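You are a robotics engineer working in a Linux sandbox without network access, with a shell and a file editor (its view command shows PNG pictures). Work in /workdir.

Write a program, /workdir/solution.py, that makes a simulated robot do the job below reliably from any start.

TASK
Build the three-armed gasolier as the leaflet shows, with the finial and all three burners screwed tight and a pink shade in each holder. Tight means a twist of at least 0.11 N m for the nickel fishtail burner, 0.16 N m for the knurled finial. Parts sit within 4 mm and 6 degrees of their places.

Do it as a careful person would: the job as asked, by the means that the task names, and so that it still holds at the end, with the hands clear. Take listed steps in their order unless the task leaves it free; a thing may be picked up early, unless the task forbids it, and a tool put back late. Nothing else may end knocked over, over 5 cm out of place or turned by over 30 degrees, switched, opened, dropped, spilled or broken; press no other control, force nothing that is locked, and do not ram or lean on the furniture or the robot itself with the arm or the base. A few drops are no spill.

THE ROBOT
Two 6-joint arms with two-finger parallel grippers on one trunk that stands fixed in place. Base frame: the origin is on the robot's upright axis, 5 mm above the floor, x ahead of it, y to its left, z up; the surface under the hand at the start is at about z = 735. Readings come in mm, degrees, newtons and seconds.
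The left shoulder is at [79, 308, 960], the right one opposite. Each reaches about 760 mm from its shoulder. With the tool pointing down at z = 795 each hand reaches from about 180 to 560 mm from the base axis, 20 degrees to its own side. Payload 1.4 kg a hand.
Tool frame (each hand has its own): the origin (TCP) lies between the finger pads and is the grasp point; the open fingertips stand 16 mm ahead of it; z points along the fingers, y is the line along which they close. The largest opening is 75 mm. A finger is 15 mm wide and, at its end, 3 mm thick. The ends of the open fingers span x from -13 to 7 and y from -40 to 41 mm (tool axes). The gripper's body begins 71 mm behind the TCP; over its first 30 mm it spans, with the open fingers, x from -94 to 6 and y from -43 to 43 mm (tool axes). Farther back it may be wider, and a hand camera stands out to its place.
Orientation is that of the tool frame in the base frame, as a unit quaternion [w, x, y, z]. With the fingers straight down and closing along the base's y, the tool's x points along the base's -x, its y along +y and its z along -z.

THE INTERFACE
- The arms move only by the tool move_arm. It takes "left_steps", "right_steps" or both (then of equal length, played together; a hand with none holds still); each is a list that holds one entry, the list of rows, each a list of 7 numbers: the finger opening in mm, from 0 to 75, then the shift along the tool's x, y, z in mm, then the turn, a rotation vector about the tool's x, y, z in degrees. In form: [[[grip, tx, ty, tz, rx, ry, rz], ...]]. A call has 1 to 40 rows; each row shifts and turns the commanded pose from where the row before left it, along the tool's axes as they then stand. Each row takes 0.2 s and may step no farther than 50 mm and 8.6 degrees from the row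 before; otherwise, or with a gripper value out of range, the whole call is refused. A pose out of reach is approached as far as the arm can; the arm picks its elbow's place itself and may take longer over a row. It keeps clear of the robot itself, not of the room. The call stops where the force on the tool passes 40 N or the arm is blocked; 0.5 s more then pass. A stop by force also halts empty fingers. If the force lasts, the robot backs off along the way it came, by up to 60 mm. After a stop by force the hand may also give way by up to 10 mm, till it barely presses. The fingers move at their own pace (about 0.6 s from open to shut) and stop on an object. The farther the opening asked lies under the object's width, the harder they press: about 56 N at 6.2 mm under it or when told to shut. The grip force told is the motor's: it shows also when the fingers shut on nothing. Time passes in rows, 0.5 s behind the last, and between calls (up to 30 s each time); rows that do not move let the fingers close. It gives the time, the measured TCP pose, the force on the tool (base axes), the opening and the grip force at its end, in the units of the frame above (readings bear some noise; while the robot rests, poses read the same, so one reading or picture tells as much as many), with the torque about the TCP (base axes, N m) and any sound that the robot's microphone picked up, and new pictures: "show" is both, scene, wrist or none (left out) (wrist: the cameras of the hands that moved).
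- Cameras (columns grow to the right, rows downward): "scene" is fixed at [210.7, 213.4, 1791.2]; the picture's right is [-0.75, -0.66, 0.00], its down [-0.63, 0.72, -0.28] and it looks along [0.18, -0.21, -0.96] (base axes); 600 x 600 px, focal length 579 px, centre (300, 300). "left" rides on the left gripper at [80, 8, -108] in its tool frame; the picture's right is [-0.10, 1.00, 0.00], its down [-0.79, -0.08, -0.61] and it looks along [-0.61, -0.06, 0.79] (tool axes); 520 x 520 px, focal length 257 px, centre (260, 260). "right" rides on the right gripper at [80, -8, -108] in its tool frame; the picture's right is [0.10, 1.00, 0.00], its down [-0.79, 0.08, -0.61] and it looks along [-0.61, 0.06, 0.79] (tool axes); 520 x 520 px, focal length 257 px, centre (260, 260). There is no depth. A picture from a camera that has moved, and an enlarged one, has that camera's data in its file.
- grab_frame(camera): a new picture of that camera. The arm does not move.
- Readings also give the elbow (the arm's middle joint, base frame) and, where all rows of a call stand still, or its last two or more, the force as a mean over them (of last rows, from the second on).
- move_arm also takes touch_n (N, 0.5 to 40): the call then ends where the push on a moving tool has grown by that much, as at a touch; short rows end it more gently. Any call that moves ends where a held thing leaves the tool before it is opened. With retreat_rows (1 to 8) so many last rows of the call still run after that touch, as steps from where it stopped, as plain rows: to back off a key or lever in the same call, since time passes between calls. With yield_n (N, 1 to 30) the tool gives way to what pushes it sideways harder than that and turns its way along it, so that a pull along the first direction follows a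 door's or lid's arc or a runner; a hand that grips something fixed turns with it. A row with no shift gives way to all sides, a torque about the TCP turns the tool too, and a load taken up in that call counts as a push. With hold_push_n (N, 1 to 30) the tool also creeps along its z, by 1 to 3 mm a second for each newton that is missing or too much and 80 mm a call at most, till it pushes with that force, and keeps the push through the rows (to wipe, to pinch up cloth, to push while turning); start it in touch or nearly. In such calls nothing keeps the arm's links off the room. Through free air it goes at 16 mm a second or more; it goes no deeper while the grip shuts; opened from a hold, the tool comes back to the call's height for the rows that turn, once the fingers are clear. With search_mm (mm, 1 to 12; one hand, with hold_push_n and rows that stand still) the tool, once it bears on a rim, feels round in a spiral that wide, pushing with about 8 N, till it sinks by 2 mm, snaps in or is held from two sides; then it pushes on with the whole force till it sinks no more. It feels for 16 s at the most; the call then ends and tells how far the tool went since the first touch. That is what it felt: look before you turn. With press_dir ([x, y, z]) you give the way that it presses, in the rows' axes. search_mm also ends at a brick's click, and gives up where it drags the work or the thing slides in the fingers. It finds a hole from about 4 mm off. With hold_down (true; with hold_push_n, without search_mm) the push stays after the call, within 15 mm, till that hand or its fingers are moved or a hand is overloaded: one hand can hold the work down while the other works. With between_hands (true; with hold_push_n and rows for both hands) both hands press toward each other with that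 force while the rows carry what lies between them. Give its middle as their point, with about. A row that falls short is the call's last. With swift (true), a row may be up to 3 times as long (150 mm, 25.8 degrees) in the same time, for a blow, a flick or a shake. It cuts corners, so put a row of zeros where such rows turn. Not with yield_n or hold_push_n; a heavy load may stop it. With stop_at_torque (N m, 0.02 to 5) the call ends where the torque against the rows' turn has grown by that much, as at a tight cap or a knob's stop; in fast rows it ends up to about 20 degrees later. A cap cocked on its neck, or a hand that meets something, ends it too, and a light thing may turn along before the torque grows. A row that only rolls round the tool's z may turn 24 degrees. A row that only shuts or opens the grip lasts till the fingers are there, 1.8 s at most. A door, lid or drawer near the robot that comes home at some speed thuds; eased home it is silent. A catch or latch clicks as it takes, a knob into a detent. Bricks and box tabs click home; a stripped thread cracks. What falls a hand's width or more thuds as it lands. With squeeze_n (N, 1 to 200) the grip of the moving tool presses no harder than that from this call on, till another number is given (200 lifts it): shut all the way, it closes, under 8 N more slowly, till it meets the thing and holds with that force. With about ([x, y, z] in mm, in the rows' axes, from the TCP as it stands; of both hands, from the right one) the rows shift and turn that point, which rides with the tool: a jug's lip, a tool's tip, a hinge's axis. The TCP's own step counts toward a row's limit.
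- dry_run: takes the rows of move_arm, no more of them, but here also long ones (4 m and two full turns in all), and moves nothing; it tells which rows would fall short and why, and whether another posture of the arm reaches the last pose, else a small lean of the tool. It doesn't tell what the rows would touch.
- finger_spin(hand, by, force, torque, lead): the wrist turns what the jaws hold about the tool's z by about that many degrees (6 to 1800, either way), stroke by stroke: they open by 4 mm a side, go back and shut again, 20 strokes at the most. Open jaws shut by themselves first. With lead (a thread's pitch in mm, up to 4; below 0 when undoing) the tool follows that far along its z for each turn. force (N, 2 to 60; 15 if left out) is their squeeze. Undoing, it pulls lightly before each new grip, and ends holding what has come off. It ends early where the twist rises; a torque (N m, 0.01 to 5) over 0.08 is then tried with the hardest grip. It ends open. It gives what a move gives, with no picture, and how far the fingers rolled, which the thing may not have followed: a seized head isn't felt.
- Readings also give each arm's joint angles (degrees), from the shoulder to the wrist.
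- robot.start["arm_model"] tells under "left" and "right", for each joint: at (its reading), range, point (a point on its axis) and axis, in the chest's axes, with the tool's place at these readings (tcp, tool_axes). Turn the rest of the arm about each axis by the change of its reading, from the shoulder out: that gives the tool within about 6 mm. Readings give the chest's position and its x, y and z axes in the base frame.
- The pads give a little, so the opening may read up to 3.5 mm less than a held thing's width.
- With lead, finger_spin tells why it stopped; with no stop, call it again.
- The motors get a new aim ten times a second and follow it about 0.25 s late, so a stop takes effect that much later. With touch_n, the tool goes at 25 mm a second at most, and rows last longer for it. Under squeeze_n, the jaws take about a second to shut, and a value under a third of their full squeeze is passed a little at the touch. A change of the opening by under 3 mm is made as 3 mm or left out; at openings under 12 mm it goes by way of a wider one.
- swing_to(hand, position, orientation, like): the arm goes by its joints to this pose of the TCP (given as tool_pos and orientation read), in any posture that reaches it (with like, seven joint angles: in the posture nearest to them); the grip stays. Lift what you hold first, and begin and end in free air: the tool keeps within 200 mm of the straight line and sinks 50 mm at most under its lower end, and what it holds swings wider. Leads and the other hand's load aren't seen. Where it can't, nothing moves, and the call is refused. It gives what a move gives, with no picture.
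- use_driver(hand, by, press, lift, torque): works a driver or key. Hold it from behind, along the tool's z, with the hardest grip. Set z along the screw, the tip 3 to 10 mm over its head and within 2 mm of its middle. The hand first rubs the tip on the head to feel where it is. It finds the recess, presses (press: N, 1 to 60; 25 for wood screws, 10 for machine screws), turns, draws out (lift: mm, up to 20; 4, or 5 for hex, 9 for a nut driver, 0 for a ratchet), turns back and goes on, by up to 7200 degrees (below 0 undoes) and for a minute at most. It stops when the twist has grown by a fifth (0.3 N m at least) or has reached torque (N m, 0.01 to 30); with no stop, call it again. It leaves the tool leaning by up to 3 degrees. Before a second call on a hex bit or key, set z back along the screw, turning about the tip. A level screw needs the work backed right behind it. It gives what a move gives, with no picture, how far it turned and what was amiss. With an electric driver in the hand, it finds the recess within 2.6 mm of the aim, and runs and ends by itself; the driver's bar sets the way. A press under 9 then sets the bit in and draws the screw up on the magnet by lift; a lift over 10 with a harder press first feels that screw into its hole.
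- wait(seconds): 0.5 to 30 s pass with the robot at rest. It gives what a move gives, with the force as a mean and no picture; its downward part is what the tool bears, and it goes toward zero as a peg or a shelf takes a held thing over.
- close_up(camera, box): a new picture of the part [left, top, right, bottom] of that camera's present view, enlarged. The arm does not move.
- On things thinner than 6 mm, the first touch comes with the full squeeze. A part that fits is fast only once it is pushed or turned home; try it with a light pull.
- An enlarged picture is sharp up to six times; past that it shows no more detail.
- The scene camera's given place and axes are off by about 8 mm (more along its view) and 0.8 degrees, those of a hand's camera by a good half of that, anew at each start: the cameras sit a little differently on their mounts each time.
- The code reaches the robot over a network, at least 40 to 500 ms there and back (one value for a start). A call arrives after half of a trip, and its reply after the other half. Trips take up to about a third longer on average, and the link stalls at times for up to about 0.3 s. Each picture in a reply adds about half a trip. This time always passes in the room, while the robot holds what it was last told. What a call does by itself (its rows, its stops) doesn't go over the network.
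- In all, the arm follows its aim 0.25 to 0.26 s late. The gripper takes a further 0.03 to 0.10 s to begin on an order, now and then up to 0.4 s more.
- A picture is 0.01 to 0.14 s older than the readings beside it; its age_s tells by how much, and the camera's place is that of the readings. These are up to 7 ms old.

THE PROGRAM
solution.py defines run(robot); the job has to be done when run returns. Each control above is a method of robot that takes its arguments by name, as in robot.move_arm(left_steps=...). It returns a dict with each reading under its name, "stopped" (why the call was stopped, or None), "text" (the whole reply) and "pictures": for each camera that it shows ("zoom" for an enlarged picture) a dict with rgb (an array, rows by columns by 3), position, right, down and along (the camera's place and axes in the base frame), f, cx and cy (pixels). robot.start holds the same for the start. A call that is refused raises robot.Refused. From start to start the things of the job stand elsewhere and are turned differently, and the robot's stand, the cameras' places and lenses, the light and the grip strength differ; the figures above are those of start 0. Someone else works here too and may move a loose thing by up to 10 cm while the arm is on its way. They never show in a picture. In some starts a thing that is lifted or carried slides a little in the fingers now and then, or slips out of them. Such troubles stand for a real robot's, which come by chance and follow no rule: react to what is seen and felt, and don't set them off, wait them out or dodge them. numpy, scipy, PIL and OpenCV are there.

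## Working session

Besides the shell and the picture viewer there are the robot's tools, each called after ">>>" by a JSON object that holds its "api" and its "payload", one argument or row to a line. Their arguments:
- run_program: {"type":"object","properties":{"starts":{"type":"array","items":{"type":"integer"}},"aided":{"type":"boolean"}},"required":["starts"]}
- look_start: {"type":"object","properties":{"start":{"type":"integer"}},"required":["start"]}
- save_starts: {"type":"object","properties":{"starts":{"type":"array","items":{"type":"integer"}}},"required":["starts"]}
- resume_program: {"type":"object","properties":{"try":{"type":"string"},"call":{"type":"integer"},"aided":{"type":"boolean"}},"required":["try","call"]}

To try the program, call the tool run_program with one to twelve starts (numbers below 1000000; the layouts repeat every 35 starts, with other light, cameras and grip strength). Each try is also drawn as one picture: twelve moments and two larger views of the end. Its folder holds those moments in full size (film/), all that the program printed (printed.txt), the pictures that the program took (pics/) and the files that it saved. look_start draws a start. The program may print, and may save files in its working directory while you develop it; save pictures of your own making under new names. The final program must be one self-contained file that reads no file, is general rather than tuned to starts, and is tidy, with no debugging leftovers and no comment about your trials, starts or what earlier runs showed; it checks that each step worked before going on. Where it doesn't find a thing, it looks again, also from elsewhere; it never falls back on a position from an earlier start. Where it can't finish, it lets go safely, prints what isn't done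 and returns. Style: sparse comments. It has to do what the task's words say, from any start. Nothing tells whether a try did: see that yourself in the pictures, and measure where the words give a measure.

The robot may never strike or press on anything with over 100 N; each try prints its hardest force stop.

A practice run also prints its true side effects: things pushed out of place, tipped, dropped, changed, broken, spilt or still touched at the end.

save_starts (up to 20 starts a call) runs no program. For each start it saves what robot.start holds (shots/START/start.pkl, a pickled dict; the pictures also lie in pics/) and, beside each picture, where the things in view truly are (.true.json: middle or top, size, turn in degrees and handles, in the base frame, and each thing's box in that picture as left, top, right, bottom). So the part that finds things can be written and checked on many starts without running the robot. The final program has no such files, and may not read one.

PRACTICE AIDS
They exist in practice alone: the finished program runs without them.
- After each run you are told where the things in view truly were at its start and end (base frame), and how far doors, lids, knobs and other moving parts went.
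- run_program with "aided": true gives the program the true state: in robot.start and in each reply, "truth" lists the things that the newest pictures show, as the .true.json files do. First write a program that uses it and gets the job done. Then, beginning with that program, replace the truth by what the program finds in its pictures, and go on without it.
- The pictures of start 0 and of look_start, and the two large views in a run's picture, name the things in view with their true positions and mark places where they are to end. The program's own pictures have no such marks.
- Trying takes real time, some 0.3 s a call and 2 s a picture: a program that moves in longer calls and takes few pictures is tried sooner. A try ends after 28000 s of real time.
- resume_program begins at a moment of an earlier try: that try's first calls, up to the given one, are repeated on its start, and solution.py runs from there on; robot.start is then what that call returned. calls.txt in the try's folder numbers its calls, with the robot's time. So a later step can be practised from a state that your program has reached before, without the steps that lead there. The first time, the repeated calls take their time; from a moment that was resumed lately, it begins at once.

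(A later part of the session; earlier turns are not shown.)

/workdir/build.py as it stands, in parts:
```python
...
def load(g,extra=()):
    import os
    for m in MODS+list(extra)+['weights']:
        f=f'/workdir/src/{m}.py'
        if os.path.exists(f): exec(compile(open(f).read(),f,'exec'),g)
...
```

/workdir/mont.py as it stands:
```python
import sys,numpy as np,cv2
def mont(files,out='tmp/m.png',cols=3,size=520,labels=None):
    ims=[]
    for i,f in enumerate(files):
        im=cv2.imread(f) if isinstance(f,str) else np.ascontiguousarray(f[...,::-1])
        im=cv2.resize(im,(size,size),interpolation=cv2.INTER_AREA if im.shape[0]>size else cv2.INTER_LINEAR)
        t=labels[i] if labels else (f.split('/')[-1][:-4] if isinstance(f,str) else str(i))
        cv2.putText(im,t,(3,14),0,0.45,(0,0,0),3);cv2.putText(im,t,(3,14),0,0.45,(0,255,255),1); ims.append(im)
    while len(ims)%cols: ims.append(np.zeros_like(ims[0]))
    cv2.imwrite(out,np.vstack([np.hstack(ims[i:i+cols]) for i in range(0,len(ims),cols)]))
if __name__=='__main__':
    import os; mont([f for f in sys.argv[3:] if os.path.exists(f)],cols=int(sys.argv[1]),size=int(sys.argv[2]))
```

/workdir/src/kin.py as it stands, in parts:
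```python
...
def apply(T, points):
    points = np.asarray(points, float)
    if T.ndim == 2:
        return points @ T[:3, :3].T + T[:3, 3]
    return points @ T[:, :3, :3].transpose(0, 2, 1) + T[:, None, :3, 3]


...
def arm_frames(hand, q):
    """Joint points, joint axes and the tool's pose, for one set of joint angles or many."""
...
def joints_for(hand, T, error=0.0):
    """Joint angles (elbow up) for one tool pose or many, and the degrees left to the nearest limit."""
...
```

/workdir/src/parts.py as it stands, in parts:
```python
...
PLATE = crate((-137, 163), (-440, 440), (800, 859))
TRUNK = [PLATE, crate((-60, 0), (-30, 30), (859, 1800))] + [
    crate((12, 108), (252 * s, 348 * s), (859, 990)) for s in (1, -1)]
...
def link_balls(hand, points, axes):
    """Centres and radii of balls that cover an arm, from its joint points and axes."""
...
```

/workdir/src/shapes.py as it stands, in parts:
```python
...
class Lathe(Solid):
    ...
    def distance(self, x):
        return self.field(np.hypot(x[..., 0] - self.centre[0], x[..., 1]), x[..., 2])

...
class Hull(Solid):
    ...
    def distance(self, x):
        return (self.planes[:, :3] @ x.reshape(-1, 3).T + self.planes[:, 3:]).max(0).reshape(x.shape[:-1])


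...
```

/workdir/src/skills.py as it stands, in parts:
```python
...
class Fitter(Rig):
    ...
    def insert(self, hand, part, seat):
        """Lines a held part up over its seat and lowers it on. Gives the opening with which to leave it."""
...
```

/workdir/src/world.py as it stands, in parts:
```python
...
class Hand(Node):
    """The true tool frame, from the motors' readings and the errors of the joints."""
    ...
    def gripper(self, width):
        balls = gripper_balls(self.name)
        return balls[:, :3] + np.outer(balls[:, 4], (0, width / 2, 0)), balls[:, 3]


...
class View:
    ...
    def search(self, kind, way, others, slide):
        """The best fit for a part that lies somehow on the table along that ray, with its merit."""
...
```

```bash
cd /workdir && sed -n 330,640p src/world.py; cat src/dev.py; cat build.py l.sh v.sh
```

```text
            if match.max() > best[0]:
                best = match.max(), pose(rot([0, 0, yaw]), grid.reshape(-1, 3)[match.argmax()] - BOARD_TOP * UP)
        if best[1] is not None:
            for kind, x, y, sd in (('board', 0, -1, 15), ('rack', 0, 1, 15), ('leaflet', 210, 0, 25)):
                local = inv(self.table.T) @ best[1] @ pose(None, (x, y * BOARDS_APART / 2, 0))
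                self.add(Thing(kind, local, self.table), (sd, sd, 0.2, 0.05, 0.05, sd / 5))
        return best[1] is not None


class View:
    """One picture, with the camera that took it."""

    def __init__(self, world, camera, picture):
        self.world, self.camera, self.picture = world, camera, picture

    def depth(self, thing):
        return max(apply(inv(self.camera.T), thing.place)[2], 300 if thing.kind in FIXTURES else 80)

    def unhidden(self, points, things):
        shown = self.picture.shows(apply(inv(self.camera.T), points))
        shown[shown] = self.world.in_sight(self.camera.place, points[shown], things)
        return shown

    def edges(self, thing, others, most):
        edges = thing.shape.edges(apply(inv(thing.T), self.camera.place))
        edges = edges[self.picture.shows(apply(inv(self.camera.T) @ thing.T, edges[:, :3]))]
        edges = edges[::len(edges) // most + 1]
        return edges[self.unhidden(apply(thing.T, edges[:, :3] + 0.45 * edges[:, 6:9]), others + [thing])]

    def share(self, thing, others):
        """How much of a thing is in view, and how much of that looks like it."""
        points = apply(thing.T, thing.shape.skin(thing.shape.radius / 4))
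        points = points[self.unhidden(points, others)]
        if not len(points):
            return 0.0, 0.0
        level = self.picture.at(NET_SCALE * self.depth(thing))
        return (len(points) / len(thing.shape.skin(thing.shape.radius / 4)),
                level.read(level.mask(thing.kind), apply(inv(self.camera.T), points)).mean())

    def worth(self, thing, others):
        return min(self.picture.f / self.depth(thing), 3) * self.share(thing, others)[0] ** 2

    def align(self, thing, edges, C):
        """Searches among the poses that C allows for the one whose outline suits the picture best."""
        M, depth, rng = inv(self.camera.T) @ thing.T, self.depth(thing), np.random.default_rng(0)
        picture, level = self.picture.at(min(self.picture.f, 2 * depth)), self.picture.at(NET_SCALE * depth)
        _, n, G = picture.project_edges(M, edges)
        lever, outline = edges[:, :3] - thing.centre, edges[:, 9] > 0
        J, stiffness = np.hstack([G, np.radians(np.cross(lever, G))]), np.linalg.inv(C)
        mean, spread = np.zeros(6), 1.7 * C
        for _ in range(9):
            pixels = np.sqrt(((J @ spread) * J).sum(1).mean())
            if pixels < 0.8:
                break
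            blur = 1.2 * 2 ** np.clip(np.round(np.log2(pixels / 2.4)), 0, 4)
            steps = mean + rng.normal(size=(200, 6)) @ np.linalg.cholesky(spread).T
            X = apply(M, lever @ rot(-steps[:, 3:]) + thing.centre + steps[:, None, :3])
            score = picture.agreement(picture.pixels(X), n, blur).mean(1) if blur < 6 else 0
            if thing.kind != 'finger':
                mask = cv2.GaussianBlur(level.mask(thing.kind), (0, 0), blur * level.f / picture.f / 4)
                X = X[:, outline]
                out = np.insert(n[outline], 2, 0, 1) * X[..., 2:] * (blur / picture.f + 2 / level.f)
                score = score + 0.5 * (level.read(mask, X - out) - level.read(mask, X + out)).mean(1)
            best = steps[np.argsort(0.002 * ((steps @ stiffness) * steps).sum(1) - score)[:22]]
            mean, spread = best.mean(0), 0.2 * spread + 0.8 * (best - mean).T @ (best - mean) / len(best)
        return mean

    def fit(self, thing, C, others):
        """Fits a thing's edges to the picture, from where it is thought to be with covariance C."""
        start, depth, C = thing.T, self.depth(thing), C + 0.01 * np.eye(6)
        trial, picture = copy(thing), self.picture.at(min(self.picture.f, 3.2 * depth))
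        trial.local, trial.parent = start, None
        edges = self.edges(trial, others, 300)
        if edges[:, 9].sum() < 12:
            return None
        if thing.kind not in FIXTURES:
            trial.correct(self.align(trial, edges, C))
        for reach in (60, 45, 30, 20, 14, 2.2, 1.6, 1.4) if thing.kind in FIXTURES else (4, 3, 2.2, 1.6, 1.4):
            if reach in (30, 4, 2.2):
                edges = self.edges(trial, others, 700)
            if edges[:, 9].sum() < 12:
                return None
            level = self.picture.at(NET_SCALE * depth) if reach > 4 else picture
            u, n, G = level.project_edges(inv(self.camera.T) @ trial.T, edges)
            if reach > 4:
                misses, sure = level.mask_edges(thing.kind, u, n, reach)
                sure *= edges[:, 9] * (edges[:, 2] < (10 if thing.kind == 'rack' else np.inf)) / (4 + (20 * misses / reach) ** 2)
            else:
                misses, sure = level.nearest_edges(u, n, reach)
            length = np.linalg.norm(np.diff(u, axis=0), axis=1)
            weight = np.sqrt(sure * min(0.5, np.median(length) / 8))
            J = np.hstack([G, np.radians(np.cross(edges[:, :3] - thing.centre, G))]) * weight[:, None]
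            T, moved = trial.T, step_to(thing.centre, inv(start) @ trial.T)
            trial.correct(np.linalg.solve(C @ J.T @ J + np.eye(6), C @ J.T @ (weight * misses) - moved))
        Q, L = np.linalg.qr(J)
        return Fit(T, L, Q.T @ (weight * misses), np.average(sure * (np.abs(misses) < 1.2), weights=0.3 + edges[:, 9]),
                   self.share(trial, others)[1] if thing.kind in COUNT else 1.0)

    def noise(self, thing, fit):
        """The noise of a fit, allowing for faults of the part's model."""
        depth, size = self.depth(thing), min(0.6 * thing.shape.radius, 80)
        way, fault = unit(apply(inv(thing.T), self.camera.place) - thing.centre), 0.1 + 0.15 * depth / self.picture.f
        fault *= 2 if thing.kind not in COUNT else max(1, 30 * depth / self.picture.f / thing.shape.radius)
        floor = fault ** 2 * block_diag(np.eye(3) + np.outer(way, way) * (0.6 * depth / size) ** 2,
                                        np.eye(3) * np.degrees(1 / size) ** 2)
        return (np.eye(6) + fit.weight @ floor @ fit.weight.T) * max(1, 0.36 / max(fit.edges, 0.1)) ** 4

    def use(self, thing, fit, gate=30):
        misses = fit.rest + fit.weight @ step_to(thing.centre, inv(thing.T) @ fit.T)
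        H = fit.weight @ self.world.jacobian(thing, self.camera)
        return self.world.update(H, misses, self.noise(thing, fit), gate)

    def rate(self, kind, poses, others, slide):
        """How well the silhouette of each pose covers the net's mask, after sliding it by up to so many mm."""
        shape, eye = SHAPES[kind], inv(self.camera.T)
        middle = apply(eye @ poses[0], shape.middle)
        level, across = self.picture.at(NET_SCALE * middle[2]), turning(UP, unit(middle)).T[:2]
        square = lambda n: (np.indices((n, n)).reshape(2, -1).T / (n - 1) * 2 - 1) @ across
        grid, slides = middle + 1.1 * shape.radius * square(36 if kind == 'arm' else 22), slide * square(11)
        back = np.linalg.inv(eye @ poses)
        ways, starts = unit(grid) @ back[:, :3, :3].transpose(0, 2, 1), np.repeat(back[:, None, :3, 3], len(grid), 1)
        far = shape.hit(starts.reshape(-1, 3), ways.reshape(-1, 3), np.inf).reshape(len(poses), -1, 1)
        met = np.isfinite(far)
        model = part_coordinates(kind, starts + ways * np.where(met, far, 0)) * met
        X = grid + slides[:, None]
        wide = middle + (1.1 * shape.radius + slide) * square(30)
        free = self.unhidden(apply(self.camera.T, wide), others)[cKDTree(wide).query(X)[1]]
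        share = level.read(level.mask(kind), X) * free
        told = np.stack([level.read(cells, X) for cells in level.cells[-2:]], -1)
        gain = 2 * share - 0.9 * free - 0.1 - 0.5 * share * (told ** 2).sum(2)
        score = (met[..., 0] @ gain.T - 0.5 * (model ** 2).sum(2) @ share.T
                 + model.reshape(len(poses), -1) @ (told * share[..., None]).reshape(len(slides), -1).T)
        area = AREAS[kind] / np.sum((grid[1] - grid[0]) ** 2)
        return score.max(1) / area, slides[score.argmax(1)] @ self.camera.T[:3, :3].T

    def merit(self, kind, fit, others):
        return fit.edges + 0.5 * self.rate(kind, fit.T[None], others, 0)[0][0]

    def search(self, kind, way, others, slide):
        """The best fit for a part that lies somehow on the table along that ray, with its merit."""
        shape, eye, world, poses = SHAPES[kind], self.camera.place, self.world, []
        for R in rest_turns(kind):
            height = R[2] @ shape.middle - (shape.corners @ R[2]).min()
            at = lambda z: eye + way * (z + height - eye[2]) / way[2]
            place = at(world.level if kind == 'stand' else world.ground(at(world.level + 5)[None])[0])
            yaws = range(0, 120, 15) if kind == 'stand' else range(0, 360, 10) if kind == 'arm' else range(0, 360, 20)
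            for yaw in yaws[:1 if abs(R[2, 2]) > 0.9999 and kind != 'stand' else None]:
                poses.append(pose(rot([0, 0, yaw]) @ R, place) @ pose(None, -shape.middle))
        poses, found, tried = np.array(poses), [(0.0, None)], []
        scores, slides = self.rate(kind, poses, others, slide)
        for i in np.argsort(-scores):
            T = pose(None, slides[i]) @ poses[i]
            if scores[i] < max(0.08, 0.6 * scores.max()) or len(tried) > 3:
                break
            if kind != 'stand':
                if any(np.abs((T - other)[:3, :3] * [kind == 'arm', 0, 1]).max() < 0.6 for other in tried):
                    continue
                tried.append(T)
            R, tilt = np.kron(np.eye(2), T[:3, :3]), 1.5 if kind == 'stand' else 9
            C = block_diag(6 * np.eye(3) + 30 * np.outer(way, way) / way[2] ** 2, np.diag([tilt, tilt, 7]) ** 2)
            fit = self.fit(Thing(kind, T), R.T @ C @ R, others)
            if fit and fit.share > (0.3 if fit.edges > 0.45 else 0.45):
                found.append((self.merit(kind, fit, others), fit))
        return max(found, key=lambda pair: pair[0])

    def adopt(self, thing, fit):
        """Takes a fit as a fresh start for a thing."""
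        world, T = self.world, thing.nearest(fit.T)
        fit = fit._replace(T=T, weight=fit.weight @ np.kron(np.eye(2), fit.T[:3, :3].T @ T[:3, :3]))
        world.put(thing, None, fit.T, (30, 30, 30, 10, 10, 10 * (thing.kind not in ROUND)))
        self.use(thing, fit, np.inf)
        under = world.ground(apply(thing.T, thing.shape.corners)) - world.level
        world.rest_on(thing, (under.min() + under.max()) / 2, 3 + under.std())
        thing.searches, thing.best_scale = 1, self.worth(thing, [t for t in world.things if t is not thing])

    def track(self, thing):
        """Finds a known thing again. Tells whether it is there; None where the picture cannot say."""
        world, scale = self.world, self.picture.f / self.depth(thing)
        others, C = [t for t in world.things if t is not thing], world.covariance(thing, self.camera)
        turn = 80 / thing.shape.radius
        C += np.diag([0.7, 0.7, 0.7, turn, turn, turn * (thing.kind not in ROUND)]) ** 2
        if thing.kind in FIXTURES:
            if scale < 0.45 or self.picture.size / scale < 280:
                return None
            fit = self.fit(thing, C + np.diag([8, 8, 0, 0, 0, 2]) ** 2, others)
            if fit and fit.edges > 0.25 and not self.use(thing, fit, 20) and fit.edges > 0.35:
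                world.loosen(thing, (6, 6, 0, 0, 0, 1.5))
                world.doubt(self.camera, 0.05)
                self.use(thing, fit, 60)
            return None
        shown, share = self.share(thing, others)
        if shown < (0.1 if thing.kind == 'stand' else 0.25) or scale * thing.shape.radius < 11:
            return None
        scale = min(scale, 3) * shown ** 2
        fit = self.fit(thing, C, others)
        alike = bool(fit and fit.share > (0.25 if thing.parent else 0.45))
        poor = not alike or fit.edges < 0.25
        if thing.parent and shown > 0.4 and (poor or fit.edges < 0.4) and scale > 0.6:
            wide = np.diag([4, 4, 4, min(3 * turn, 9), min(3 * turn, 9), 3 * (thing.kind not in ROUND)]) ** 2
            rival = self.fit(thing, C + wide, others)
            if rival and rival.edges > max(0.4, fit.edges + 0.1 if fit else 0):
                fit, alike = rival, True
        doubted = poor or thing.searches < 3 or scale > 1.3 * thing.best_scale
        if not thing.parent and shown > 0.6 and doubted and scale > min(1.0, 0.7 * thing.best_scale):
            merit, rival = self.search(thing.kind, unit(thing.place - self.camera.place), others, 12)
            thing.searches, thing.best_scale = thing.searches + 1, max(thing.best_scale, scale)
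            if rival and rival.edges > 0.25 and merit > (self.merit(thing.kind, fit, others) + 0.07 if alike else 0):
                self.adopt(thing, rival)
                return True
        if fit and (alike and fit.edges > 0.15 or fit.edges > 0.4):
            if self.use(thing, fit, 16):
                return True
            if alike and fit.edges > 0.36 and shown > 0.4 and scale > min(1.0, 0.7 * thing.best_scale):
                world.loosen(thing, (2, 2, 2, 2 * turn, 2 * turn, 3 * (thing.kind not in ROUND)))
                world.doubt(self.camera, 0.03)
                thing.settled = False
                return self.use(thing, fit) or None
        return False if shown > 0.5 and share < 0.3 and not alike else None

    def discover(self, kind):
        """Explains patches of a kind's mask that no known thing covers, by new or moved parts."""
        world, eye, R = self.world, self.camera.place, self.camera.T[:3, :3]
        dip = max(0.3, -(R @ self.picture.rays(np.full(2, self.picture.size / 2)))[2])
        level = self.picture.at(NET_SCALE * (eye[2] - world.level) / dip)
        rows, columns = np.nonzero(level.mask(kind) > 0.5)
        ways = level.rays(4.0 * np.column_stack([columns, rows]) + 1.5) @ R.T
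        far = (eye[2] - world.level - 12) / np.maximum(-ways[:, 2], 0.01)
        points = eye + ways * far[:, None]
        known = [t for t in world.all('leaflet', 'nipple', *COUNT) if t.parent or t.seen == world.looks]
        left = np.zeros(level.mask(kind).shape, np.uint8)
        left[rows, columns] = 2 - (world.in_sight(eye, points + 60 * ways, known) & world.at_work(points))
        left = ((left == 1) & (cv2.dilate(left, None) == 1)).astype(np.uint8)
        patches = (cv2.connectedComponents(cv2.dilate(left, None))[1] * left)[rows, columns]
        areas = np.bincount(patches, (4 * far / level.f) ** 2 * (ways @ R[:, 2]) ** 3 * (patches > 0), 1)
        for patch in np.argsort(-areas)[:4]:
            own = patches == patch
            if areas[patch] < 0.3 * AREAS[kind]:
                break
            way = unit(ways[own].mean(0))
            if self.picture.f / far[own].mean() / (way @ R[:, 2]) * SHAPES[kind].radius < 12 or way[2] > -0.2:
                continue
            slide = SHAPES[kind].radius * (0.3 if 0.7 < areas[patch] / AREAS[kind] < 1.4 else 0.6)
            merit, fit = self.search(kind, way, known + world.all('rack'), slide)
            if merit > 0.45 and fit.edges > 0.22:
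                self.enter(kind, fit, merit)
                return True
            world.hints.append((kind, points[own].mean(0)))
        return False

    def enter(self, kind, fit, merit):
        world, thing = self.world, Thing(kind, fit.T)
        apart = lambda t: np.linalg.norm(t.place - thing.place)
        unseen = [t for t in world.all(kind) if not t.parent and t.seen < world.looks
                  and (apart(t) < 25 or t.missed > t.seen and apart(t) < 150 or kind == 'stand')]
        worth, thing = self.worth(thing, []), min(unseen, key=apart) if unseen else world.add(thing, np.zeros(6))
        if thing.missed > thing.seen or worth > 0.7 * thing.best_scale:
            self.adopt(thing, fit)
        thing.seen, thing.belief = world.looks, max(merit, thing.belief)
        if kind == 'stand' and not unseen:
            world.things.append(Thing('nipple', np.eye(4), thing))

    def find_nipple(self):
        world, stand = self.world, self.world.one('stand')
        points = apply(stand.T, [72 * S[:3, 0] + 12 * UP for S in SOCKETS])
        level = self.picture.at(NET_SCALE * self.depth(stand))
        share = level.read(level.mask('stand'), apply(inv(self.camera.T), points))
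        world.nipple_votes += (share - 0.15) * self.unhidden(points, world.all(*COUNT))
        world.one('nipple').local = pose(SOCKETS[world.nipple_votes.argmax()][:3, :3])

    def find_fingers(self):
        """The fingers' outlines tell how the camera sits on its hand."""
        hand = self.camera.parent
        for shape, T in hand.solids(np.eye(4))[1:]:
            finger = Node(T, hand, (-10, 0, -10))
            finger.kind, finger.shape = 'finger', shape
            fit = self.fit(finger, self.world.covariance(finger, self.camera), [])
            if fit and fit.edges > 0.35:
                self.use(finger, fit._replace(weight=fit.weight / 4, rest=fit.rest / 4))

    def study(self):
        """Brings the world up to date with this picture."""
        world = self.world
        for thing in sorted(world.all(*FIXTURES), key=lambda t: np.linalg.norm(t.place - self.camera.place)):
            self.track(thing)
        for kind in COUNT:
            for thing in sorted(world.all(kind), key=self.depth):
                there = self.track(thing)
                if there:
                    thing.seen, thing.belief = world.looks, min(thing.belief + 0.5, 2.0)
                elif there is False:
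                    thing.missed, thing.belief = world.looks, thing.belief - 1.1
            if kind == 'stand' and not any(t.seen > t.missed for t in world.all(kind)):
                self.discover(kind)
        for kind in tuple(COUNT)[1:]:
            for _ in range(COUNT[kind] - sum(bool(t.parent) or t.seen == world.looks for t in world.all(kind))):
                if not self.discover(kind):
                    break
        for thing in world.loose() + world.all('stand'):
            doubled = any(np.linalg.norm(t.place - thing.place) < 14 and (t.seen, t.belief) >= (thing.seen, thing.belief)
                          for t in world.all(*COUNT) if t is not thing)
            surplus = thing.belief < 1.3 and thing.seen < world.looks - 12 and not world.lacking(thing.kind)
            if (thing.belief < 0 or doubled or surplus) and thing.kind != 'stand':
                world.remove(thing)
            elif thing.seen == world.looks and not thing.settled and thing.searches > 1:
                world.settle(thing)
        if world.one('stand') and world.one('stand').seen == world.looks:
            self.find_nipple()


# ---- development only
import time, pickle, os, sys, traceback, functools
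np.set_printoptions(precision=1, suppress=True, linewidth=220)
cv2.setNumThreads(0)
_D = dict(n=0, f=None, rig=None, depth=0, truth=[], views=[], clock=0.0, rec=[])


def log(*a):
    if _D['f'] is None: _D['f'] = open('log.txt', 'w')
    print('%4d %5.0f %s' % (_D['n'], _D['clock'], '  ' * _D['depth']), *a, file=_D['f'], flush=True)


def brief(x):
    if isinstance(x, Hand): return x.name
    if isinstance(x, Node): return '%s%s' % (getattr(x, 'kind', ''), x.place.round())
    if isinstance(x, np.ndarray) and x.shape == (4, 4): return '%s/%.0f' % (x[:3, 3], np.degrees(np.arccos(min(1, abs(x[2, 2])))))
    if isinstance(x, Grasp): return 'g(%d,%.0f,%.1f)' % (x.angle, x.width, x.cost)
    if isinstance(x, (list, tuple)): return '(' + ' '.join(map(brief, x)) + ')'
    if isinstance(x, float): return '%.2f' % x
    return str(x)


def traced(f):
    @functools.wraps(f)
    def g(*a, **k):
        log(f.__name__, *map(brief, a[1:3] if f.__name__ in ('next_step',) else () if f.__name__ == 'stand_site' else a[1:]), *['%s=%s' % (n, brief(v)) for n, v in k.items()]); _D['depth'] += 1
        try:
            r = f(*a, **k)
            if r is not None: log('->', brief(r))
            return r
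        except Trouble as e:
            log('TROUBLE', e); raise
        finally: _D['depth'] -= 1
    return g


class Spy:
    def __init__(self, robot): self.r, self.start, self.Refused = robot, robot.start, robot.Refused
    def __getattr__(self, name):
        def f(**k):
            _D['n'] += 1; r = getattr(self.r, name)(**k); _D['clock'] = r.get('clock', _D['clock']); _D['truth'] = r.get('truth', _D['truth'])
            if name == 'finger_spin': log(k, ' | '.join(l for l in r['text'].split('\n') if not l.startswith(('right', 'left', 'chest'))), r[k['hand'] + '_width'])
            elif r['stopped']: log('STOPPED', r['stopped'])
            for l in r['text'].split('\n'):
                if 'sound' in l or 'heard' in l: log('SOUND', l)
            return r
        return f


def overlay(view):
    im = (255 * (view.picture.rgb / 255) ** .7).astype('u1'); W = view.world; eye = view.camera.place
    for t in W.things:
        X = apply(inv(view.camera.T), t.place)
        if t.kind in FIXTURES or not view.picture.shows(X) and t.kind != 'stand': continue
        e = view.edges(t, [], 250)
        for u in view.picture.pixels(apply(inv(view.camera.T) @ t.T, e[:, :3])):
            cv2.circle(im, tuple(np.round(u * 16).astype(int)), 12, (0, 255, 0) if t.seen == W.looks else (255, 0, 0) if t.missed == W.looks else (0, 255, 255), -1, cv2.LINE_AA, 4)
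    return im


_study = View.study
def _study2(self, *a, **k):
    W = self.world; name = next(n for n, c in W.cameras.items() if c is self.camera); before = {t: t.place for t in W.things}; t0 = time.process_time()
    os.makedirs('v', exist_ok=True); pickle.dump((W, name, a, k, cv2.imencode('.jpg', self.picture.rgb, [cv2.IMWRITE_JPEG_QUALITY, 97, cv2.IMWRITE_JPEG_SAMPLING_FACTOR, 0x111111])[1], self.picture.f, self.picture.centre, _D['truth']), open('v/%04d.pkl' % _D['n'], 'wb'))
    _study(self, *a, **k); t0 = time.process_time() - t0
    cv2.imwrite('v/%04d.jpg' % _D['n'], overlay(self)[..., ::-1])
    mark = lambda t: t.kind[:3] + ('-' if t.missed == W.looks else '+new' if t not in before else '(%.0f)' % np.linalg.norm(t.place - before[t]) if np.linalg.norm(t.place - before[t]) > 1.5 else '')
    log('.', name, 'x%.1f' % (self.picture.f / (579 if name == 'scene' else 257)), '%.1fs' % t0, *[mark(t) for t in W.things if W.looks in (t.seen, t.missed)], *['gone:' + t.kind for t in before if t not in W.things])
View.study = _study2


def truth_of(kind, near):
    c = [t for t in _D['truth'] if t['name'].endswith(kind)]
    return min(c, key=lambda t: np.linalg.norm(t['centre'] - near)) if c else None


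def report(W):
    for t in W.things:
        if t.kind in COUNT:
            u = truth_of(t.kind, t.place)
            log('   ', t.kind, t.place, 'tilt %.0f b %.1f s %.1f' % (np.degrees(np.arccos(min(1, t.T[2, 2]))), t.belief, t.best_scale), u and (t.place - u['centre'], u['tilt']))


def save(rig, name):
    r, rig.robot = rig.robot, None
    pickle.dump((rig, _D['n']), open(name, 'wb')); rig.robot = r


def setup(robot, cls):
    sys.modules.setdefault(__name__, type(sys)('m')).__dict__.update({k: v for k, v in globals().items() if isinstance(v, type)})
    for c in cls.__mro__[:-1]:
        for n, f in list(vars(c).items()):
            if callable(f) and n not in ('__init__', 'reading', 'call', 'play', 'look', 'inspect', 'viewpoint', 'scan', 'offset', 'tool_for', 'others', 'keep_off', 'mounted'): setattr(c, n, traced(f))
    for n in ('next_step', 'stand_site'): globals()[n] = traced(globals()[n])
    return Spy(robot)


Shape.__reduce__ = lambda self: (_ShapeOf, (next(k for k, v in SHAPES.items() if v is self),))
class _ShapeOf:
    def __new__(cls, k): return SHAPES[k]
import sys,re
MODS=['head','kin','shapes','parts','vision','world','motion','plan','skills','task']
def text(mods):
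    import os
    out=''
    for m in mods:
        if not os.path.exists(f'/workdir/src/{m}.py'): continue
        t=open(f'/workdir/src/{m}.py').read()
        if m in('kin','shapes'): t='\n'+re.sub(r'^(import|from) .*\n','',t,flags=re.M)
        out+=t
    return re.sub(r'\n{4,}','\n\n\n',out)
def load(g,extra=()):
    import os
    for m in MODS+list(extra)+['weights']:
        f=f'/workdir/src/{m}.py'
        if os.path.exists(f): exec(compile(open(f).read(),f,'exec'),g)
if __name__=='__main__': open('/workdir/solution.py','w').write(text(MODS+sys.argv[1:]+['weights']))
# l.sh RUN : condensed log
grep -vE "^ *[0-9]+ +[0-9]+ +(\. |glide|set_grip|feel|travel|park|check_on|-> True|reach_for|take |carry|-> \([0-9]|next_step|pick |let_go|set_down|insert |-> [0-9])" runs/$1/log.txt | sed -E 's/np.float64\(([-0-9]*\.[0-9]?)[0-9e-]*\)/\1/g; s/ +/ /g; s/.size.*//' | uniq | cut -c1-${2:-150}
# v.sh RUN cols size n...
r=$1; c=$2; s=$3; shift 3; python mont.py $c $s $(for n in "$@"; do printf "runs/$r/v/%04d.jpg " $n; done)
```

```bash
cd /workdir && cat src/vision.py; cat dbg.py plantest.py; ls runs/015_start3 runs/015_start4; python -c "
import pickle
res,out=pickle.load(open('runs/016_start4/e9.pkl','rb'))
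import collections,re
c=collections.Counter(re.sub(r'[-0-9.]+','#',o[1]) for o in out)
for k,v in c.items(): print(v,k[:500])
print([o[1] for o in out if 'body' in o[1]][0])
"
```

```text
# ---- Pictures. A small convolutional net tells which pixels show which part; edges then give its pose.

CLASSES = ('none', 'stand', 'arm', 'holder', 'cover', 'burner', 'finial', 'shade', 'board', 'leaflet')
NET_SCALE = 1.3  # pixels to the mm at which the net sees best


@lru_cache(None)
def net_layers():
    raw, layers = lzma.decompress(base64.b85decode(''.join(NET_WEIGHTS.split()))), []
    while raw:
        rows, columns, step = struct.unpack_from('<HHf', raw)
        bias = np.frombuffer(raw, '<f2', columns, 8).astype('f4')
        weights = np.frombuffer(raw, 'i1', rows * columns, 8 + 2 * columns).reshape(rows, columns)
        layers.append((weights.astype('f4') * step, bias))
        raw = raw[8 + (rows + 2) * columns:]
    return layers


def run_net(rgb):
    """For every 4 x 4 pixels: the share of each class, then how far up and how far out on its part it lies."""
    layers = iter(net_layers())

    def convolve(x):
        weights, bias = next(layers)
        x = sliding_window_view(np.pad(x, ((1, 1), (1, 1), (0, 0))), (3, 3, x.shape[2]))
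        return np.maximum(x.reshape(-1, len(weights)) @ weights + bias, 0).reshape(*x.shape[:2], -1)

    def quarters(x):
        return [x[i::2, j::2] for i in (0, 1) for j in (0, 1)]

    def normed(x):
        return x / np.sqrt((x * x).mean(-1, keepdims=True) + 0.1)

    size, levels = len(rgb), []
    x = (cv2.log(np.pad(rgb, ((0, -size % 32), (0, -size % 32), (0, 0))).astype('f4') + 20) - 4.5) * 1.7
    x = convolve(np.dstack(quarters(x)))
    for depth in (2, 2, 2, 1):
        x = normed(np.max(quarters(x), 0))
        for _ in range(depth):
            x = convolve(x)
        levels.append(x)
    for level in levels[2::-1]:
        x = convolve(normed(level + cv2.resize(x, None, fx=2, fy=2)))
    weights, bias = next(layers)
    x = x[:size // 4, :size // 4] @ weights + bias
    return np.dstack([softmax(x[..., :-2], -1), x[..., -2:]])


def part_coordinates(kind, x):
    shape = SHAPES[kind]
    width = SHAPES['nipple' if kind == 'stand' else kind].high[0]
    out = (x[..., 0] - shape.low[0]) / (width - shape.low[0]) if kind == 'arm' else np.hypot(*x.T[:2]).T / width
    return 2 * np.stack([x[..., 2] / shape.high[2], out], -1) - 1


def turning(a, b):
    """The least rotation that takes direction a to direction b."""
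    axis = np.cross(a, b) + [1e-9, 0, 0]
    return rot(unit(axis * 1e6) * np.degrees(np.arctan2(np.linalg.norm(axis), np.dot(a, b))))


def sample(image, pixels):
    pixels = pixels.astype('f4')
    return cv2.remap(image, pixels[..., 0], pixels[..., 1], cv2.INTER_LINEAR, borderMode=cv2.BORDER_REPLICATE)


class Picture:
    def __init__(self, rgb, f, centre):
        self.rgb, self.f, self.centre, self.size = rgb, f, np.asarray(centre, float), len(rgb)
        self.levels, self.blurs = {}, {}

    def pixels(self, X):
        return X[..., :2] / np.maximum(X[..., 2:], 1) * self.f + self.centre

    def shows(self, X):
        return (X[..., 2] > 20) & (np.abs(self.pixels(X) - self.size / 2).max(-1) < self.size * 0.49)

    def rays(self, pixels):
        return unit(np.insert(pixels - self.centre, 2, self.f, -1))

    def at(self, f):
        """This picture, resized to about that focal length."""
        size = int(self.size * 1.5 ** np.clip(np.round(np.log(f / self.f) / np.log(1.5)), -5, 1))
        if size != self.size and size not in self.levels:
            k = size / self.size
            rgb = cv2.resize(self.rgb, (size, size), interpolation=cv2.INTER_AREA if k < 1 else cv2.INTER_LINEAR)
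            self.levels[size] = Picture(rgb, self.f * k, (self.centre + 0.5) * k - 0.5)
        return self.levels.get(size, self)

    @cached_property
    def cells(self):
        return np.ascontiguousarray(run_net(self.rgb).transpose(2, 0, 1))

    def mask(self, kind):
        return self.cells[CLASSES.index(kind.replace('rack', 'board'))]

    def read(self, cells, X):
        return sample(cells, (self.pixels(X.reshape(len(X), -1, 3)) - 1.5) / 4).reshape(X.shape[:-1])

    @cached_property
    def logs(self):
        return cv2.log(cv2.GaussianBlur(self.rgb.astype('f4'), (0, 0), 0.9) + 30)

    @cached_property
    def grain(self):
        """The direction of the edge at each pixel, as the cosine and sine of twice its angle."""
        gx, gy = cv2.Sobel(self.logs, -1, 1, 0), cv2.Sobel(self.logs, -1, 0, 1)
        xx, yy, xy = (cv2.transform(a, np.ones((1, 3))) for a in (gx * gx, gy * gy, gx * gy))
        return np.dstack([xx - yy, 2 * xy]) / (xx + yy + 0.15)[..., None]

    def agreement(self, pixels, normals, blur):
        if blur not in self.blurs:
            self.blurs[blur] = cv2.GaussianBlur(self.grain, (0, 0), blur)
        g, (x, y) = sample(self.blurs[blur], pixels), normals.T
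        return g[..., 0] * (x * x - y * y) + g[..., 1] * 2 * x * y

    def project_edges(self, M, edges):
        """Pixels and outward normals of a thing's edges, and how a shift in its own frame moves them."""
        X, R = apply(M, edges[:, :3]), M[:3, :3]
        u = self.pixels(X)
        n = unit(self.pixels(X + 0.01 * edges[:, 3:6] @ R.T) - u)[:, ::-1] * [1, -1]
        n[((self.pixels(X + 0.01 * edges[:, 6:9] @ R.T) - u) * n).sum(1) < 0] *= -1
        return u, n, np.column_stack([n, -(n * X[:, :2]).sum(1) / X[:, 2]]) * (self.f / X[:, 2:]) @ R

    def nearest_edges(self, u, n, reach):
        """How far along each normal the likeliest edge lies, and how surely."""
        d = np.arange(-int(1.5 * reach) - 4, int(1.5 * reach) + 5)
        line = sum(sample(self.logs, (u + a * n[:, ::-1] * [1, -1])[:, None] + d[:, None] * n[:, None])
                   for a in (-2, 0, 2))
        slope = np.linalg.norm(line[:, 2:] - line[:, :-2], axis=2) / 3
        a, b, c = slope[:, :-2], slope[:, 1:-1], slope[:, 2:]
        peak = (b > a) & (b >= c) & (b > 0.03) & (b > 0.4 * cv2.dilate(slope, np.ones((1, 7)))[:, 1:-1])
        offset = d[2:-2] + np.where(peak, 0.5 * (a - c) / np.minimum(a - 2 * b + c, -1e-9), 0)
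        weight = peak * b / (b + 0.1) * np.exp(-1.1 * (offset / reach) ** 2)
        return offset[np.arange(len(u)), weight.argmax(1)], weight.max(1) ** 2 / (weight.sum(1) + 0.1)

    def mask_edges(self, kind, u, n, reach):
        """How far along each normal the mask of that kind ends, and how surely."""
        d = np.linspace(-reach, reach, 60)
        inside = np.cumsum(sample(self.mask(kind), (u[:, None] + d[:, None] * n[:, None] - 1.5) / 4) - 0.5, 1)
        most = inside.max(1)
        return d[inside.argmax(1)] + reach / 60, np.clip(np.minimum(most, most - inside[:, -1]) / 2, 0, 1)
import os,sys,pickle,time,json,glob; os.environ['OPENBLAS_NUM_THREADS']='1'
sys.path.insert(0,'/workdir')
import build; build.load(globals()); np.set_printoptions(precision=2,suppress=True,linewidth=200); cv2.setNumThreads(0)
from mont import mont
def _ShapeOf(k): return SHAPES[k]
class U(pickle.Unpickler):
    def find_class(s,m,n): return globals()[n] if m.startswith('<') else super().find_class(m,n)
def unp(f): return U(open(f,'rb')).load()
def getview(run,n):
    d=unp(f'/workdir/runs/{run}/v/{n:04d}.pkl'); W,name=d[:2]
    if len(d)>4: P=Picture(cv2.imdecode(d[4],1),d[5],d[6])
    else:
        f=glob.glob(f'/workdir/runs/{run}/pics/{n:03d}_*.png')[0]; j=json.load(open(f[:-3]+'json')); P=Picture(cv2.imread(f)[...,::-1].copy(),j['f'],(j['cx']-.5,j['cy']-.5))
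    v=View(W,W.cameras[name],P); v.args=d[2:4]; v.truth=d[7] if len(d)>7 else None; return v
def draw(view):
    im=(255*(view.picture.rgb/255)**.7).astype('u1'); W=view.world
    for t in W.things:
        e=view.edges(t,[o for o in W.things if o is not t],500)
        for u in view.picture.pixels(apply(inv(view.camera.T)@t.T,e[:,:3])): cv2.circle(im,tuple(np.round(u*16).astype(int)),10,(0,255,0) if t.seen==W.looks else (255,0,0) if t.missed==W.looks else (0,255,255),-1,cv2.LINE_AA,4)
    return im
COL=np.array([(0,0,0),(150,80,0),(255,255,0),(0,255,0),(255,128,0),(0,255,255),(0,0,255),(255,0,255),(60,60,120),(200,200,200)],'f4')
def masks(view,depth):
    L=view.picture.at(NET_SCALE*depth); return cv2.resize((L.cells[:10].transpose(1,2,0)@COL).astype('u1'),view.picture.rgb.shape[:2])
def spy(cls,*names):
    for n in names:
        def g(*a,_f=getattr(cls,n),_n=n,**k):
            r=_f(*a,**k); b=lambda x:getattr(x,'kind',None) or ('e%.2f s%.2f %s %.0f'%(x.edges,x.share,x.T[:3,3].round(1),np.degrees(np.arccos(min(1,x.T[2,2])))) if isinstance(x,Fit) else tuple(map(b,x)) if isinstance(x,tuple) else x)
            print('  ',_n,b(a[1]),'->',b(r)); return r
        setattr(cls,n,g)
import os,sys,pickle,time,json,glob; os.environ['OPENBLAS_NUM_THREADS']='1'
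import build; build.load(globals()); np.set_printoptions(precision=1,suppress=True,linewidth=200)
def truth_world(objs):
    W=World(); o=dict(objs); W.table.local=pose(None,(0,0,o['board'][2,3]))
    for h in W.hands.values(): h.q=np.array([-20,6,100,73,90,-20.]); h.correct(np.zeros(12))
    for k,T in objs:
        if k=='nipple': continue
        t=W.add(Thing(k,T),np.zeros(6))
        if k=='stand': W.things.append(Thing('nipple',np.eye(4),t))
    return W
if __name__=='__main__':
  for r in sys.argv[1:]:
    W=truth_world(pickle.load(open(r+'/fit.pkl','rb'))['objs']); st=W.one('stand'); S=seats_of(st); t0=time.process_time()
    site,gain=stand_site(W,S); out='%s site %s->%s turn %.0f gain %.0f |'%(r[-3:],st.T[:2,3],site[:2,3],rotvec(site[:3,:3]@st.T[:3,:3].T)[2],gain)
    old=st.local; st.local=site; ghost=[Thing(s.kind,s.T) for s in S]+[Thing('stand',site)]; n=0
    def do(p,s,aside=False):
        global out,n
        out+=' '+p.kind[:3]+('*' if aside else '')+('~' if p.T[2,2]<.7 else '')+':'
        for _ in range(5):
            try: x=next_step(W,p,s,ghost,[],aside)
            except Trouble: out+='FAIL%s'%apply(inv(W.room),p.place)[:2]; p.local=s.T; break
            out+='%s%d'%(x.hand.name[0].upper(),x.grasp.angle)+('(%.0f)'%x.cost if _==0 and x.cost>(8 if x.last else 14) else ''); p.local=x.goal; n+=1
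            if x.last or aside: break
    for p in W.loose():
        if np.linalg.norm((p.place-site[:3,3])[:2])-p.shape.radius<(75 if p.kind=='arm' else 130): do(p,next(s for s in S if s.kind==p.kind),True)
    for s in S:
        c=W.loose(s.kind)
        if not c: continue
        p=min(c,key=lambda p:np.linalg.norm(p.place-site[:3,3])); do(p,s); W.attach(p,st)
    print(out,'n',n,'t %.0f'%(time.process_time()-t0),flush=True)
runs/015_start3:
calls.txt
film
film.png
log.txt
pics
printed.txt
s0.pkl
s1.pkl
s2.pkl
s3.pkl
s4.pkl
s5.pkl
s6.pkl
solution.py
v

runs/015_start4:
calls.txt
film
film.png
log.txt
pics
printed.txt
s0.pkl
s1.pkl
s10.pkl
s11.pkl
s12.pkl
s13.pkl
s14.pkl
s2.pkl
s3.pkl
s4.pkl
s5.pkl
s6.pkl
s7.pkl
s8.pkl
s9.pkl
solution.py
v
86 every row is in reach
17 left hand would fall short: row # (row #: the arm would meet the robot's body; short by # mm and # degrees; no clear posture reaches the last pose from here; it does with the tool turned by [#, #, #] degrees about the base axes)
14 left hand would fall short: row # (row #: the arm would meet the robot's body; short by # mm and # degrees; no clear posture reaches the last pose from here)
3 left hand would fall short: row # (row #: the arm would meet the robot's body; short by # mm and # degrees; another posture of the arm reaches the last pose)
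left hand would fall short: row 1 (row 1: the arm would meet the robot's body; short by 24.0 mm and 7.0 degrees; no clear posture reaches the last pose from here; it does with the tool turned by [-17.0, 23.0, 10.0] degrees about the base axes)
```

View /workdir/start0/pics/000_scene.png

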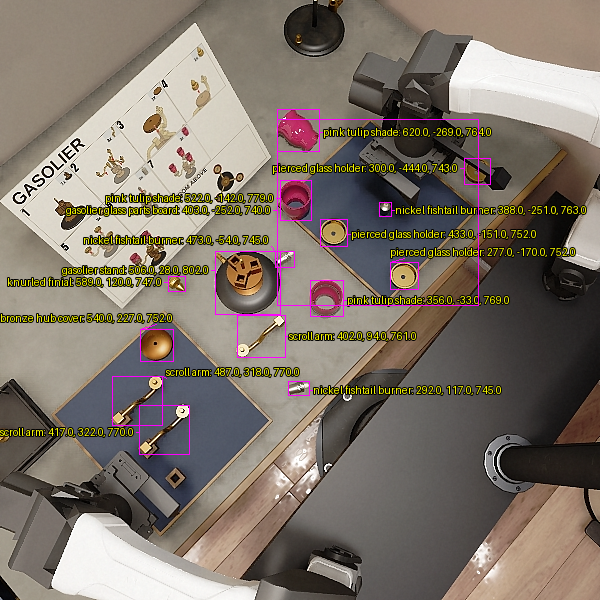

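```bash
cd /workdir && cat > tmp/ko.py <<'E'
import sys; sys.path.insert(0,'/workdir')
from dbg import *
import re
D=[]
for s in (4,5):
    res,out=pickle.load(open(f'/workdir/runs/016_start{s}/e9.pkl','rb'))
    for T,t in out:
        m=re.search(r'short by ([0-9.]+) mm',t); D.append((T,'body' in t,float(m.group(1)) if m else 0))
h=Hand('left'); c,r=h.gripper(40)
rows=[]
for T,b,sh in D:
    X=apply(T,c); d=PLATE.distance(X)-r; i=d.argmin()
    q,_=joints_for('left',T); L,lr=link_balls('left',*arm_frames('left',q)[:2])
    d2=(TRUNK[2].distance(X)-r); d3=(TRUNK[2].distance(L[9:])-lr[9:]).min()
    rows.append((d.min(),b,sh,d2.min(),d3,*c[i],*X[i]))
rows=np.array(sorted(rows))
np.set_printoptions(precision=0,threshold=100000)
print(rows[(rows[:,1]==1)|(rows[:,0]<14)])
E
python tmp/ko.py
```

```text
[[ -12.    1.   36.   40.   51.    4.  -22.   10.  153.  322.  813.]
 [ -11.    1.   48.   44.   46.   -5.   32.  -67.  169.  404.  840.]
 [ -11.    1.   41.   44.   65.    4.   23.   -2.  153.  256.  808.]
 [ -11.    1.   68.  103.  157.    0.  -30.  -40.  162.   93.  819.]
 [ -11.    1.   32.   45.   57.    4.   24.  -10.  156.  201.  810.]
 [ -11.    1.   40.    6.   75.   -6.  -22.   14.  137.  214.  850.]
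 [ -11.    1.   35.   44.   47.   -1.   32.  -54.  165.  216.  849.]
 [ -11.    1.   33.   45.   70.    5.  -22.   14.  154.  352.  810.]
 [ -11.    1.   35.   38.   49.    2.  -27.  -28.  160.  294.  855.]
 [  -9.    1.   28.   46.   39.   -5.  -32.  -67.  171.  217.  866.]
 [  -9.    1.   23.   46.   80.    5.  -22.   14.  156.  280.  844.]
 [  -9.    1.  105.   60.  100.   -1.  -32.  -54.  167.  425.  799.]
 [  -8.    1.   95.   65.  125.    4.  -24.  -10.  158.  425.  805.]
 [  -8.    1.   20.   47.  131.    5.  -22.   14.  156.  240.  816.]
 [  -8.    1.   35.   78.   76.   -6.  -22.   14.  156.  434.  831.]
 [  -8.    1.   10.   10.   65.    5.   22.   14.  120.  359.  853.]
 [  -7.    1.   34.   64.   86.    4.  -24.  -10.  160.   65.  855.]
 [  -7.    1.   30.   53.   37.  -83.  -32.  -67.  173.  132.  843.]
 [  -7.    1.   37.    1.   74.   -6.   22.   14.  123.  421.  854.]
 [  -7.    1.   20.   95.   68.  -85.  -32.  -54.  157.   69.  865.]
 [  -7.    0.    0.   42.   69.   86.    9. -116.  155.  187.  875.]
 [  -6.    1.  103.   53.   95.   -5.  -32.  -67.  152.  182.  789.]
 [  -6.    1.   46.   73.  107.    5.  -22.   14.  157.  435.  838.]
 [  -6.    1.   17.   -6.   73.   -6.  -22.   14.  143.  316.  854.]
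 [  -6.    1.   21.   33.   61.    4.  -24.  -10.  161.  337.  854.]
 [  -5.    1.    9.   39.   80.    5.   22.   14.  160.  425.  855.]
 [  -5.    1.   11.   27.   81.   -1.  -22.   14.  160.  327.  856.]
 [  -4.    1.   35.   51.   36.   -5.   32.  -67.  176.  228.  846.]
 [  -4.    1.   95.   66.   76.    0.   30.  -40.  147.  445.  793.]
 [  -4.    1.   21.   42.   64.    3.  -25.  -18.  165.  332.  861.]
 [  -3.    1.   18.   13.   83.   -6.   22.   14.  149.  340.  857.]
 [  -3.    1.    4.   49.   78.   -6.  -22.   14.  145.  191.  858.]
 [  -2.    0.    0.   76.   77.   86.    9. -116.  154.  127.  880.]
 [  -2.    1.   48.   53.   67.    3.  -25.  -18.  166.  280.  805.]
 [  -2.    1.    8.   14.   81.   -1.  -22.   14.  163.  239.  858.]
 [  -2.    1.   28.   79.   74.    5.   22.   14.  163.  141.  827.]
 [  -1.    1.   50.   -8.   49.    5.  -22.   14.  116.  229.  859.]
 [  -1.    1.   44.   56.   89.    0.  -30.  -40.  172.  151.  801.]
 [   0.    1.   26.  159.  114.  -85.  -32.  -54.  176.   11.  815.]
 [   0.    1.   21.   55.  103.   -6.  -22.   14.  165.  296.  832.]
 [   1.    1.    9.   23.   42.  -35.   25.  -18.  170.  330.  862.]
 [   1.    1.    8.   56.  165.    5.   22.   14.  166.  319.  831.]
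 [   2.    0.    0.   90.   64.   86.    9. -116.  120.  139.  884.]
 [   2.    1.   17.   57.   56.   -1.   32.  -54.  178.  219.  845.]
 [   2.    1.    6.   81.   68.    0.   30.  -40.  176.  145.  865.]
 [   2.    1.   82.   56.   96.    4.   24.  -10.  134.  445.  794.]
 [   3.    1.   10.   89.   75.    5.  -22.   14.  164.  445.  841.]
 [   3.    1.    6.   48.   53.  -64.  -32.  -54.  179.  245.  871.]
 [   3.    1.   26.   58.   59.    2.   27.  -28.  174.  340.  794.]
 [   4.    0.    0.  116.  106.   -6.  -22.   14.  140.   84.  865.]
 [   4.    1.   15.   63.   75.  -35.   25.  -18.  169.  444.  869.]
 [   5.    1.   10.    9.   52.   -5.  -32.  -67.  185.  234.  865.]
 [   5.    0.    0.   37.   76.  -19.  -23.   -2.  171.  426.  863.]
 [   5.    1.   15.   -7.   71.   -6.   22.   14.  139.  303.  865.]
 [   5.    0.    0.    8.   62.    5.   22.   14.  138.  215.  865.]
 [   5.    0.    0.   43.   92.   -6.  -22.   14.  105.  150.  866.]
 [   5.    0.    0.   49.   92.   -1.   22.   14.  112.  444.  866.]
 [   6.    1.   12.   80.   52.   -1.  -32.  -54.  181.  454.  836.]
 [   6.    1.   17.   37.   48.   86.    9. -116.  168.  231.  888.]
 [   6.    0.    0.   64.  109.   -6.   22.   14.  164.   79.  866.]
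 [   6.    0.    0.   33.   87.    5.   22.   14.  171.  314.  851.]
 [   6.    0.    0.   49.   74.    5.  -22.   14.  171.  194.  844.]
 [   6.    0.    0.   61.   59.  -83.  -32.  -67.  186.  178.  877.]
 [   6.    0.    0.   42.   79.   -1.   22.   14.  171.  236.  866.]
 [   6.    1.    8.   60.   62.  -85.   32.  -54.  182.  406.  876.]
 [   6.    1.  126.   65.  109.   86.    9. -116.  170.  436.  888.]
 [   7.    1.   20.   51.   50.   -1.   32.  -54.  182.  378.  826.]
 [   7.    0.    0.   45.  103.    3.  -25.  -18.  175.  296.  791.]
 [   7.    0.    0.   54.  101.   -6.  -22.   14.  137.  125.  867.]
 [   7.    0.    0.   58.   70.   86.    9. -116.  189.  418.  889.]
 [   7.    1.   10.   62.   81.    5.   22.   14.  172.  277.  849.]
 [   7.    1.   92.   99.   58.   -5.   32.  -67.  181.  464.  828.]
 [   7.    1.   90.   58.   84.    5.   22.   14.  128.  449.  820.]
 [   7.    1.    3.   81.   57.   -5.  -32.  -67.  187.  446.  872.]
 [   8.    1.  106.  100.  158.    5.   22.   14.  131.  449.  800.]
 [   8.    0.    0.   71.   88.   -6.  -22.   14.  172.  166.  868.]
 [   8.    1.   18.   63.   48.   -5.  -32.  -67.  188.  428.  858.]
 [   8.    0.    0.   18.   76.   -6.   22.   14.  152.  296.  869.]
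 [   9.    0.    0.   94.   61.   86.    9. -116.  169.  465.  891.]
 [   9.    0.    0.  100.   74.   -1.   32.  -54.  184.  462.  862.]
 [   9.    1.    4.   48.   81.   -6.  -22.   14.  157.  163.  870.]
 [   9.    0.    0.   69.   47.   -5.   32.  -67.  189.  166.  869.]
 [  10.    0.    0.   58.   92.    5.  -22.   14.  167.  337.  871.]
 [  10.    1.    9.   20.   84.   -6.  -22.   14.  171.  274.  871.]
 [  10.    1.   24.   65.  133.    4.  -24.  -10.  177.  343.  791.]
 [  11.    1.   15.   66.   65.    0.   30.  -40.  184.  271.  797.]
 [  11.    0.    0.   74.  131.   86.    9. -116.  192.   89.  893.]
 [  12.    0.    0.   67.  107.    4.   23.   -2.  175.  199.  785.]
 [  12.    0.    0.   97.  104.   86.    9. -116.  168.   48.  894.]
 [  12.    1.    9.   59.   71.    3.   25.  -18.  180.  366.  871.]
 [  12.    0.    0.   87.  107.    5.  -22.   14.  177.  448.  824.]
 [  13.    0.    0.   81.   78.   -1.  -22.   14.  176.  144.  873.]
 [  13.    0.    0.   69.   81.   -6.  -22.   14.  136.  427.  873.]
 [  13.    0.    0.  112.  108.    5.  -22.   14.  149.  106.  874.]
 [  13.    1.    9.   71.   76.    5.   22.   14.  178.  426.  831.]
 [  14.    0.    0.   21.   69.   86.    9. -116.  152.  246.  896.]
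 [  14.    0.    0.  100.   93.    4.   23.   -2.  180.  107.  873.]
 [  14.    0.    0.   93.  132.   86.    9. -116.  200.  476.  892.]
 [  14.    1.   19.   12.   89.    5.   22.   14.  151.  347.  875.]
 [  20.    1.   43.   12.   90.   -6.  -22.   14.  132.  231.  880.]
 [  22.    1.  108.  102.   78.   -1.   32.  -54.  136.  475.  864.]
 [  23.    1.   41.  103.   81.   -5.  -32.  -67.  167.  480.  878.]
 [  27.    1.    3.    6.   85.    5.   22.   14.  161.  306.  887.]
 [  28.    1.   68.  111.  124.  -61.  -30.  -40.  200.  479.  870.]]
```

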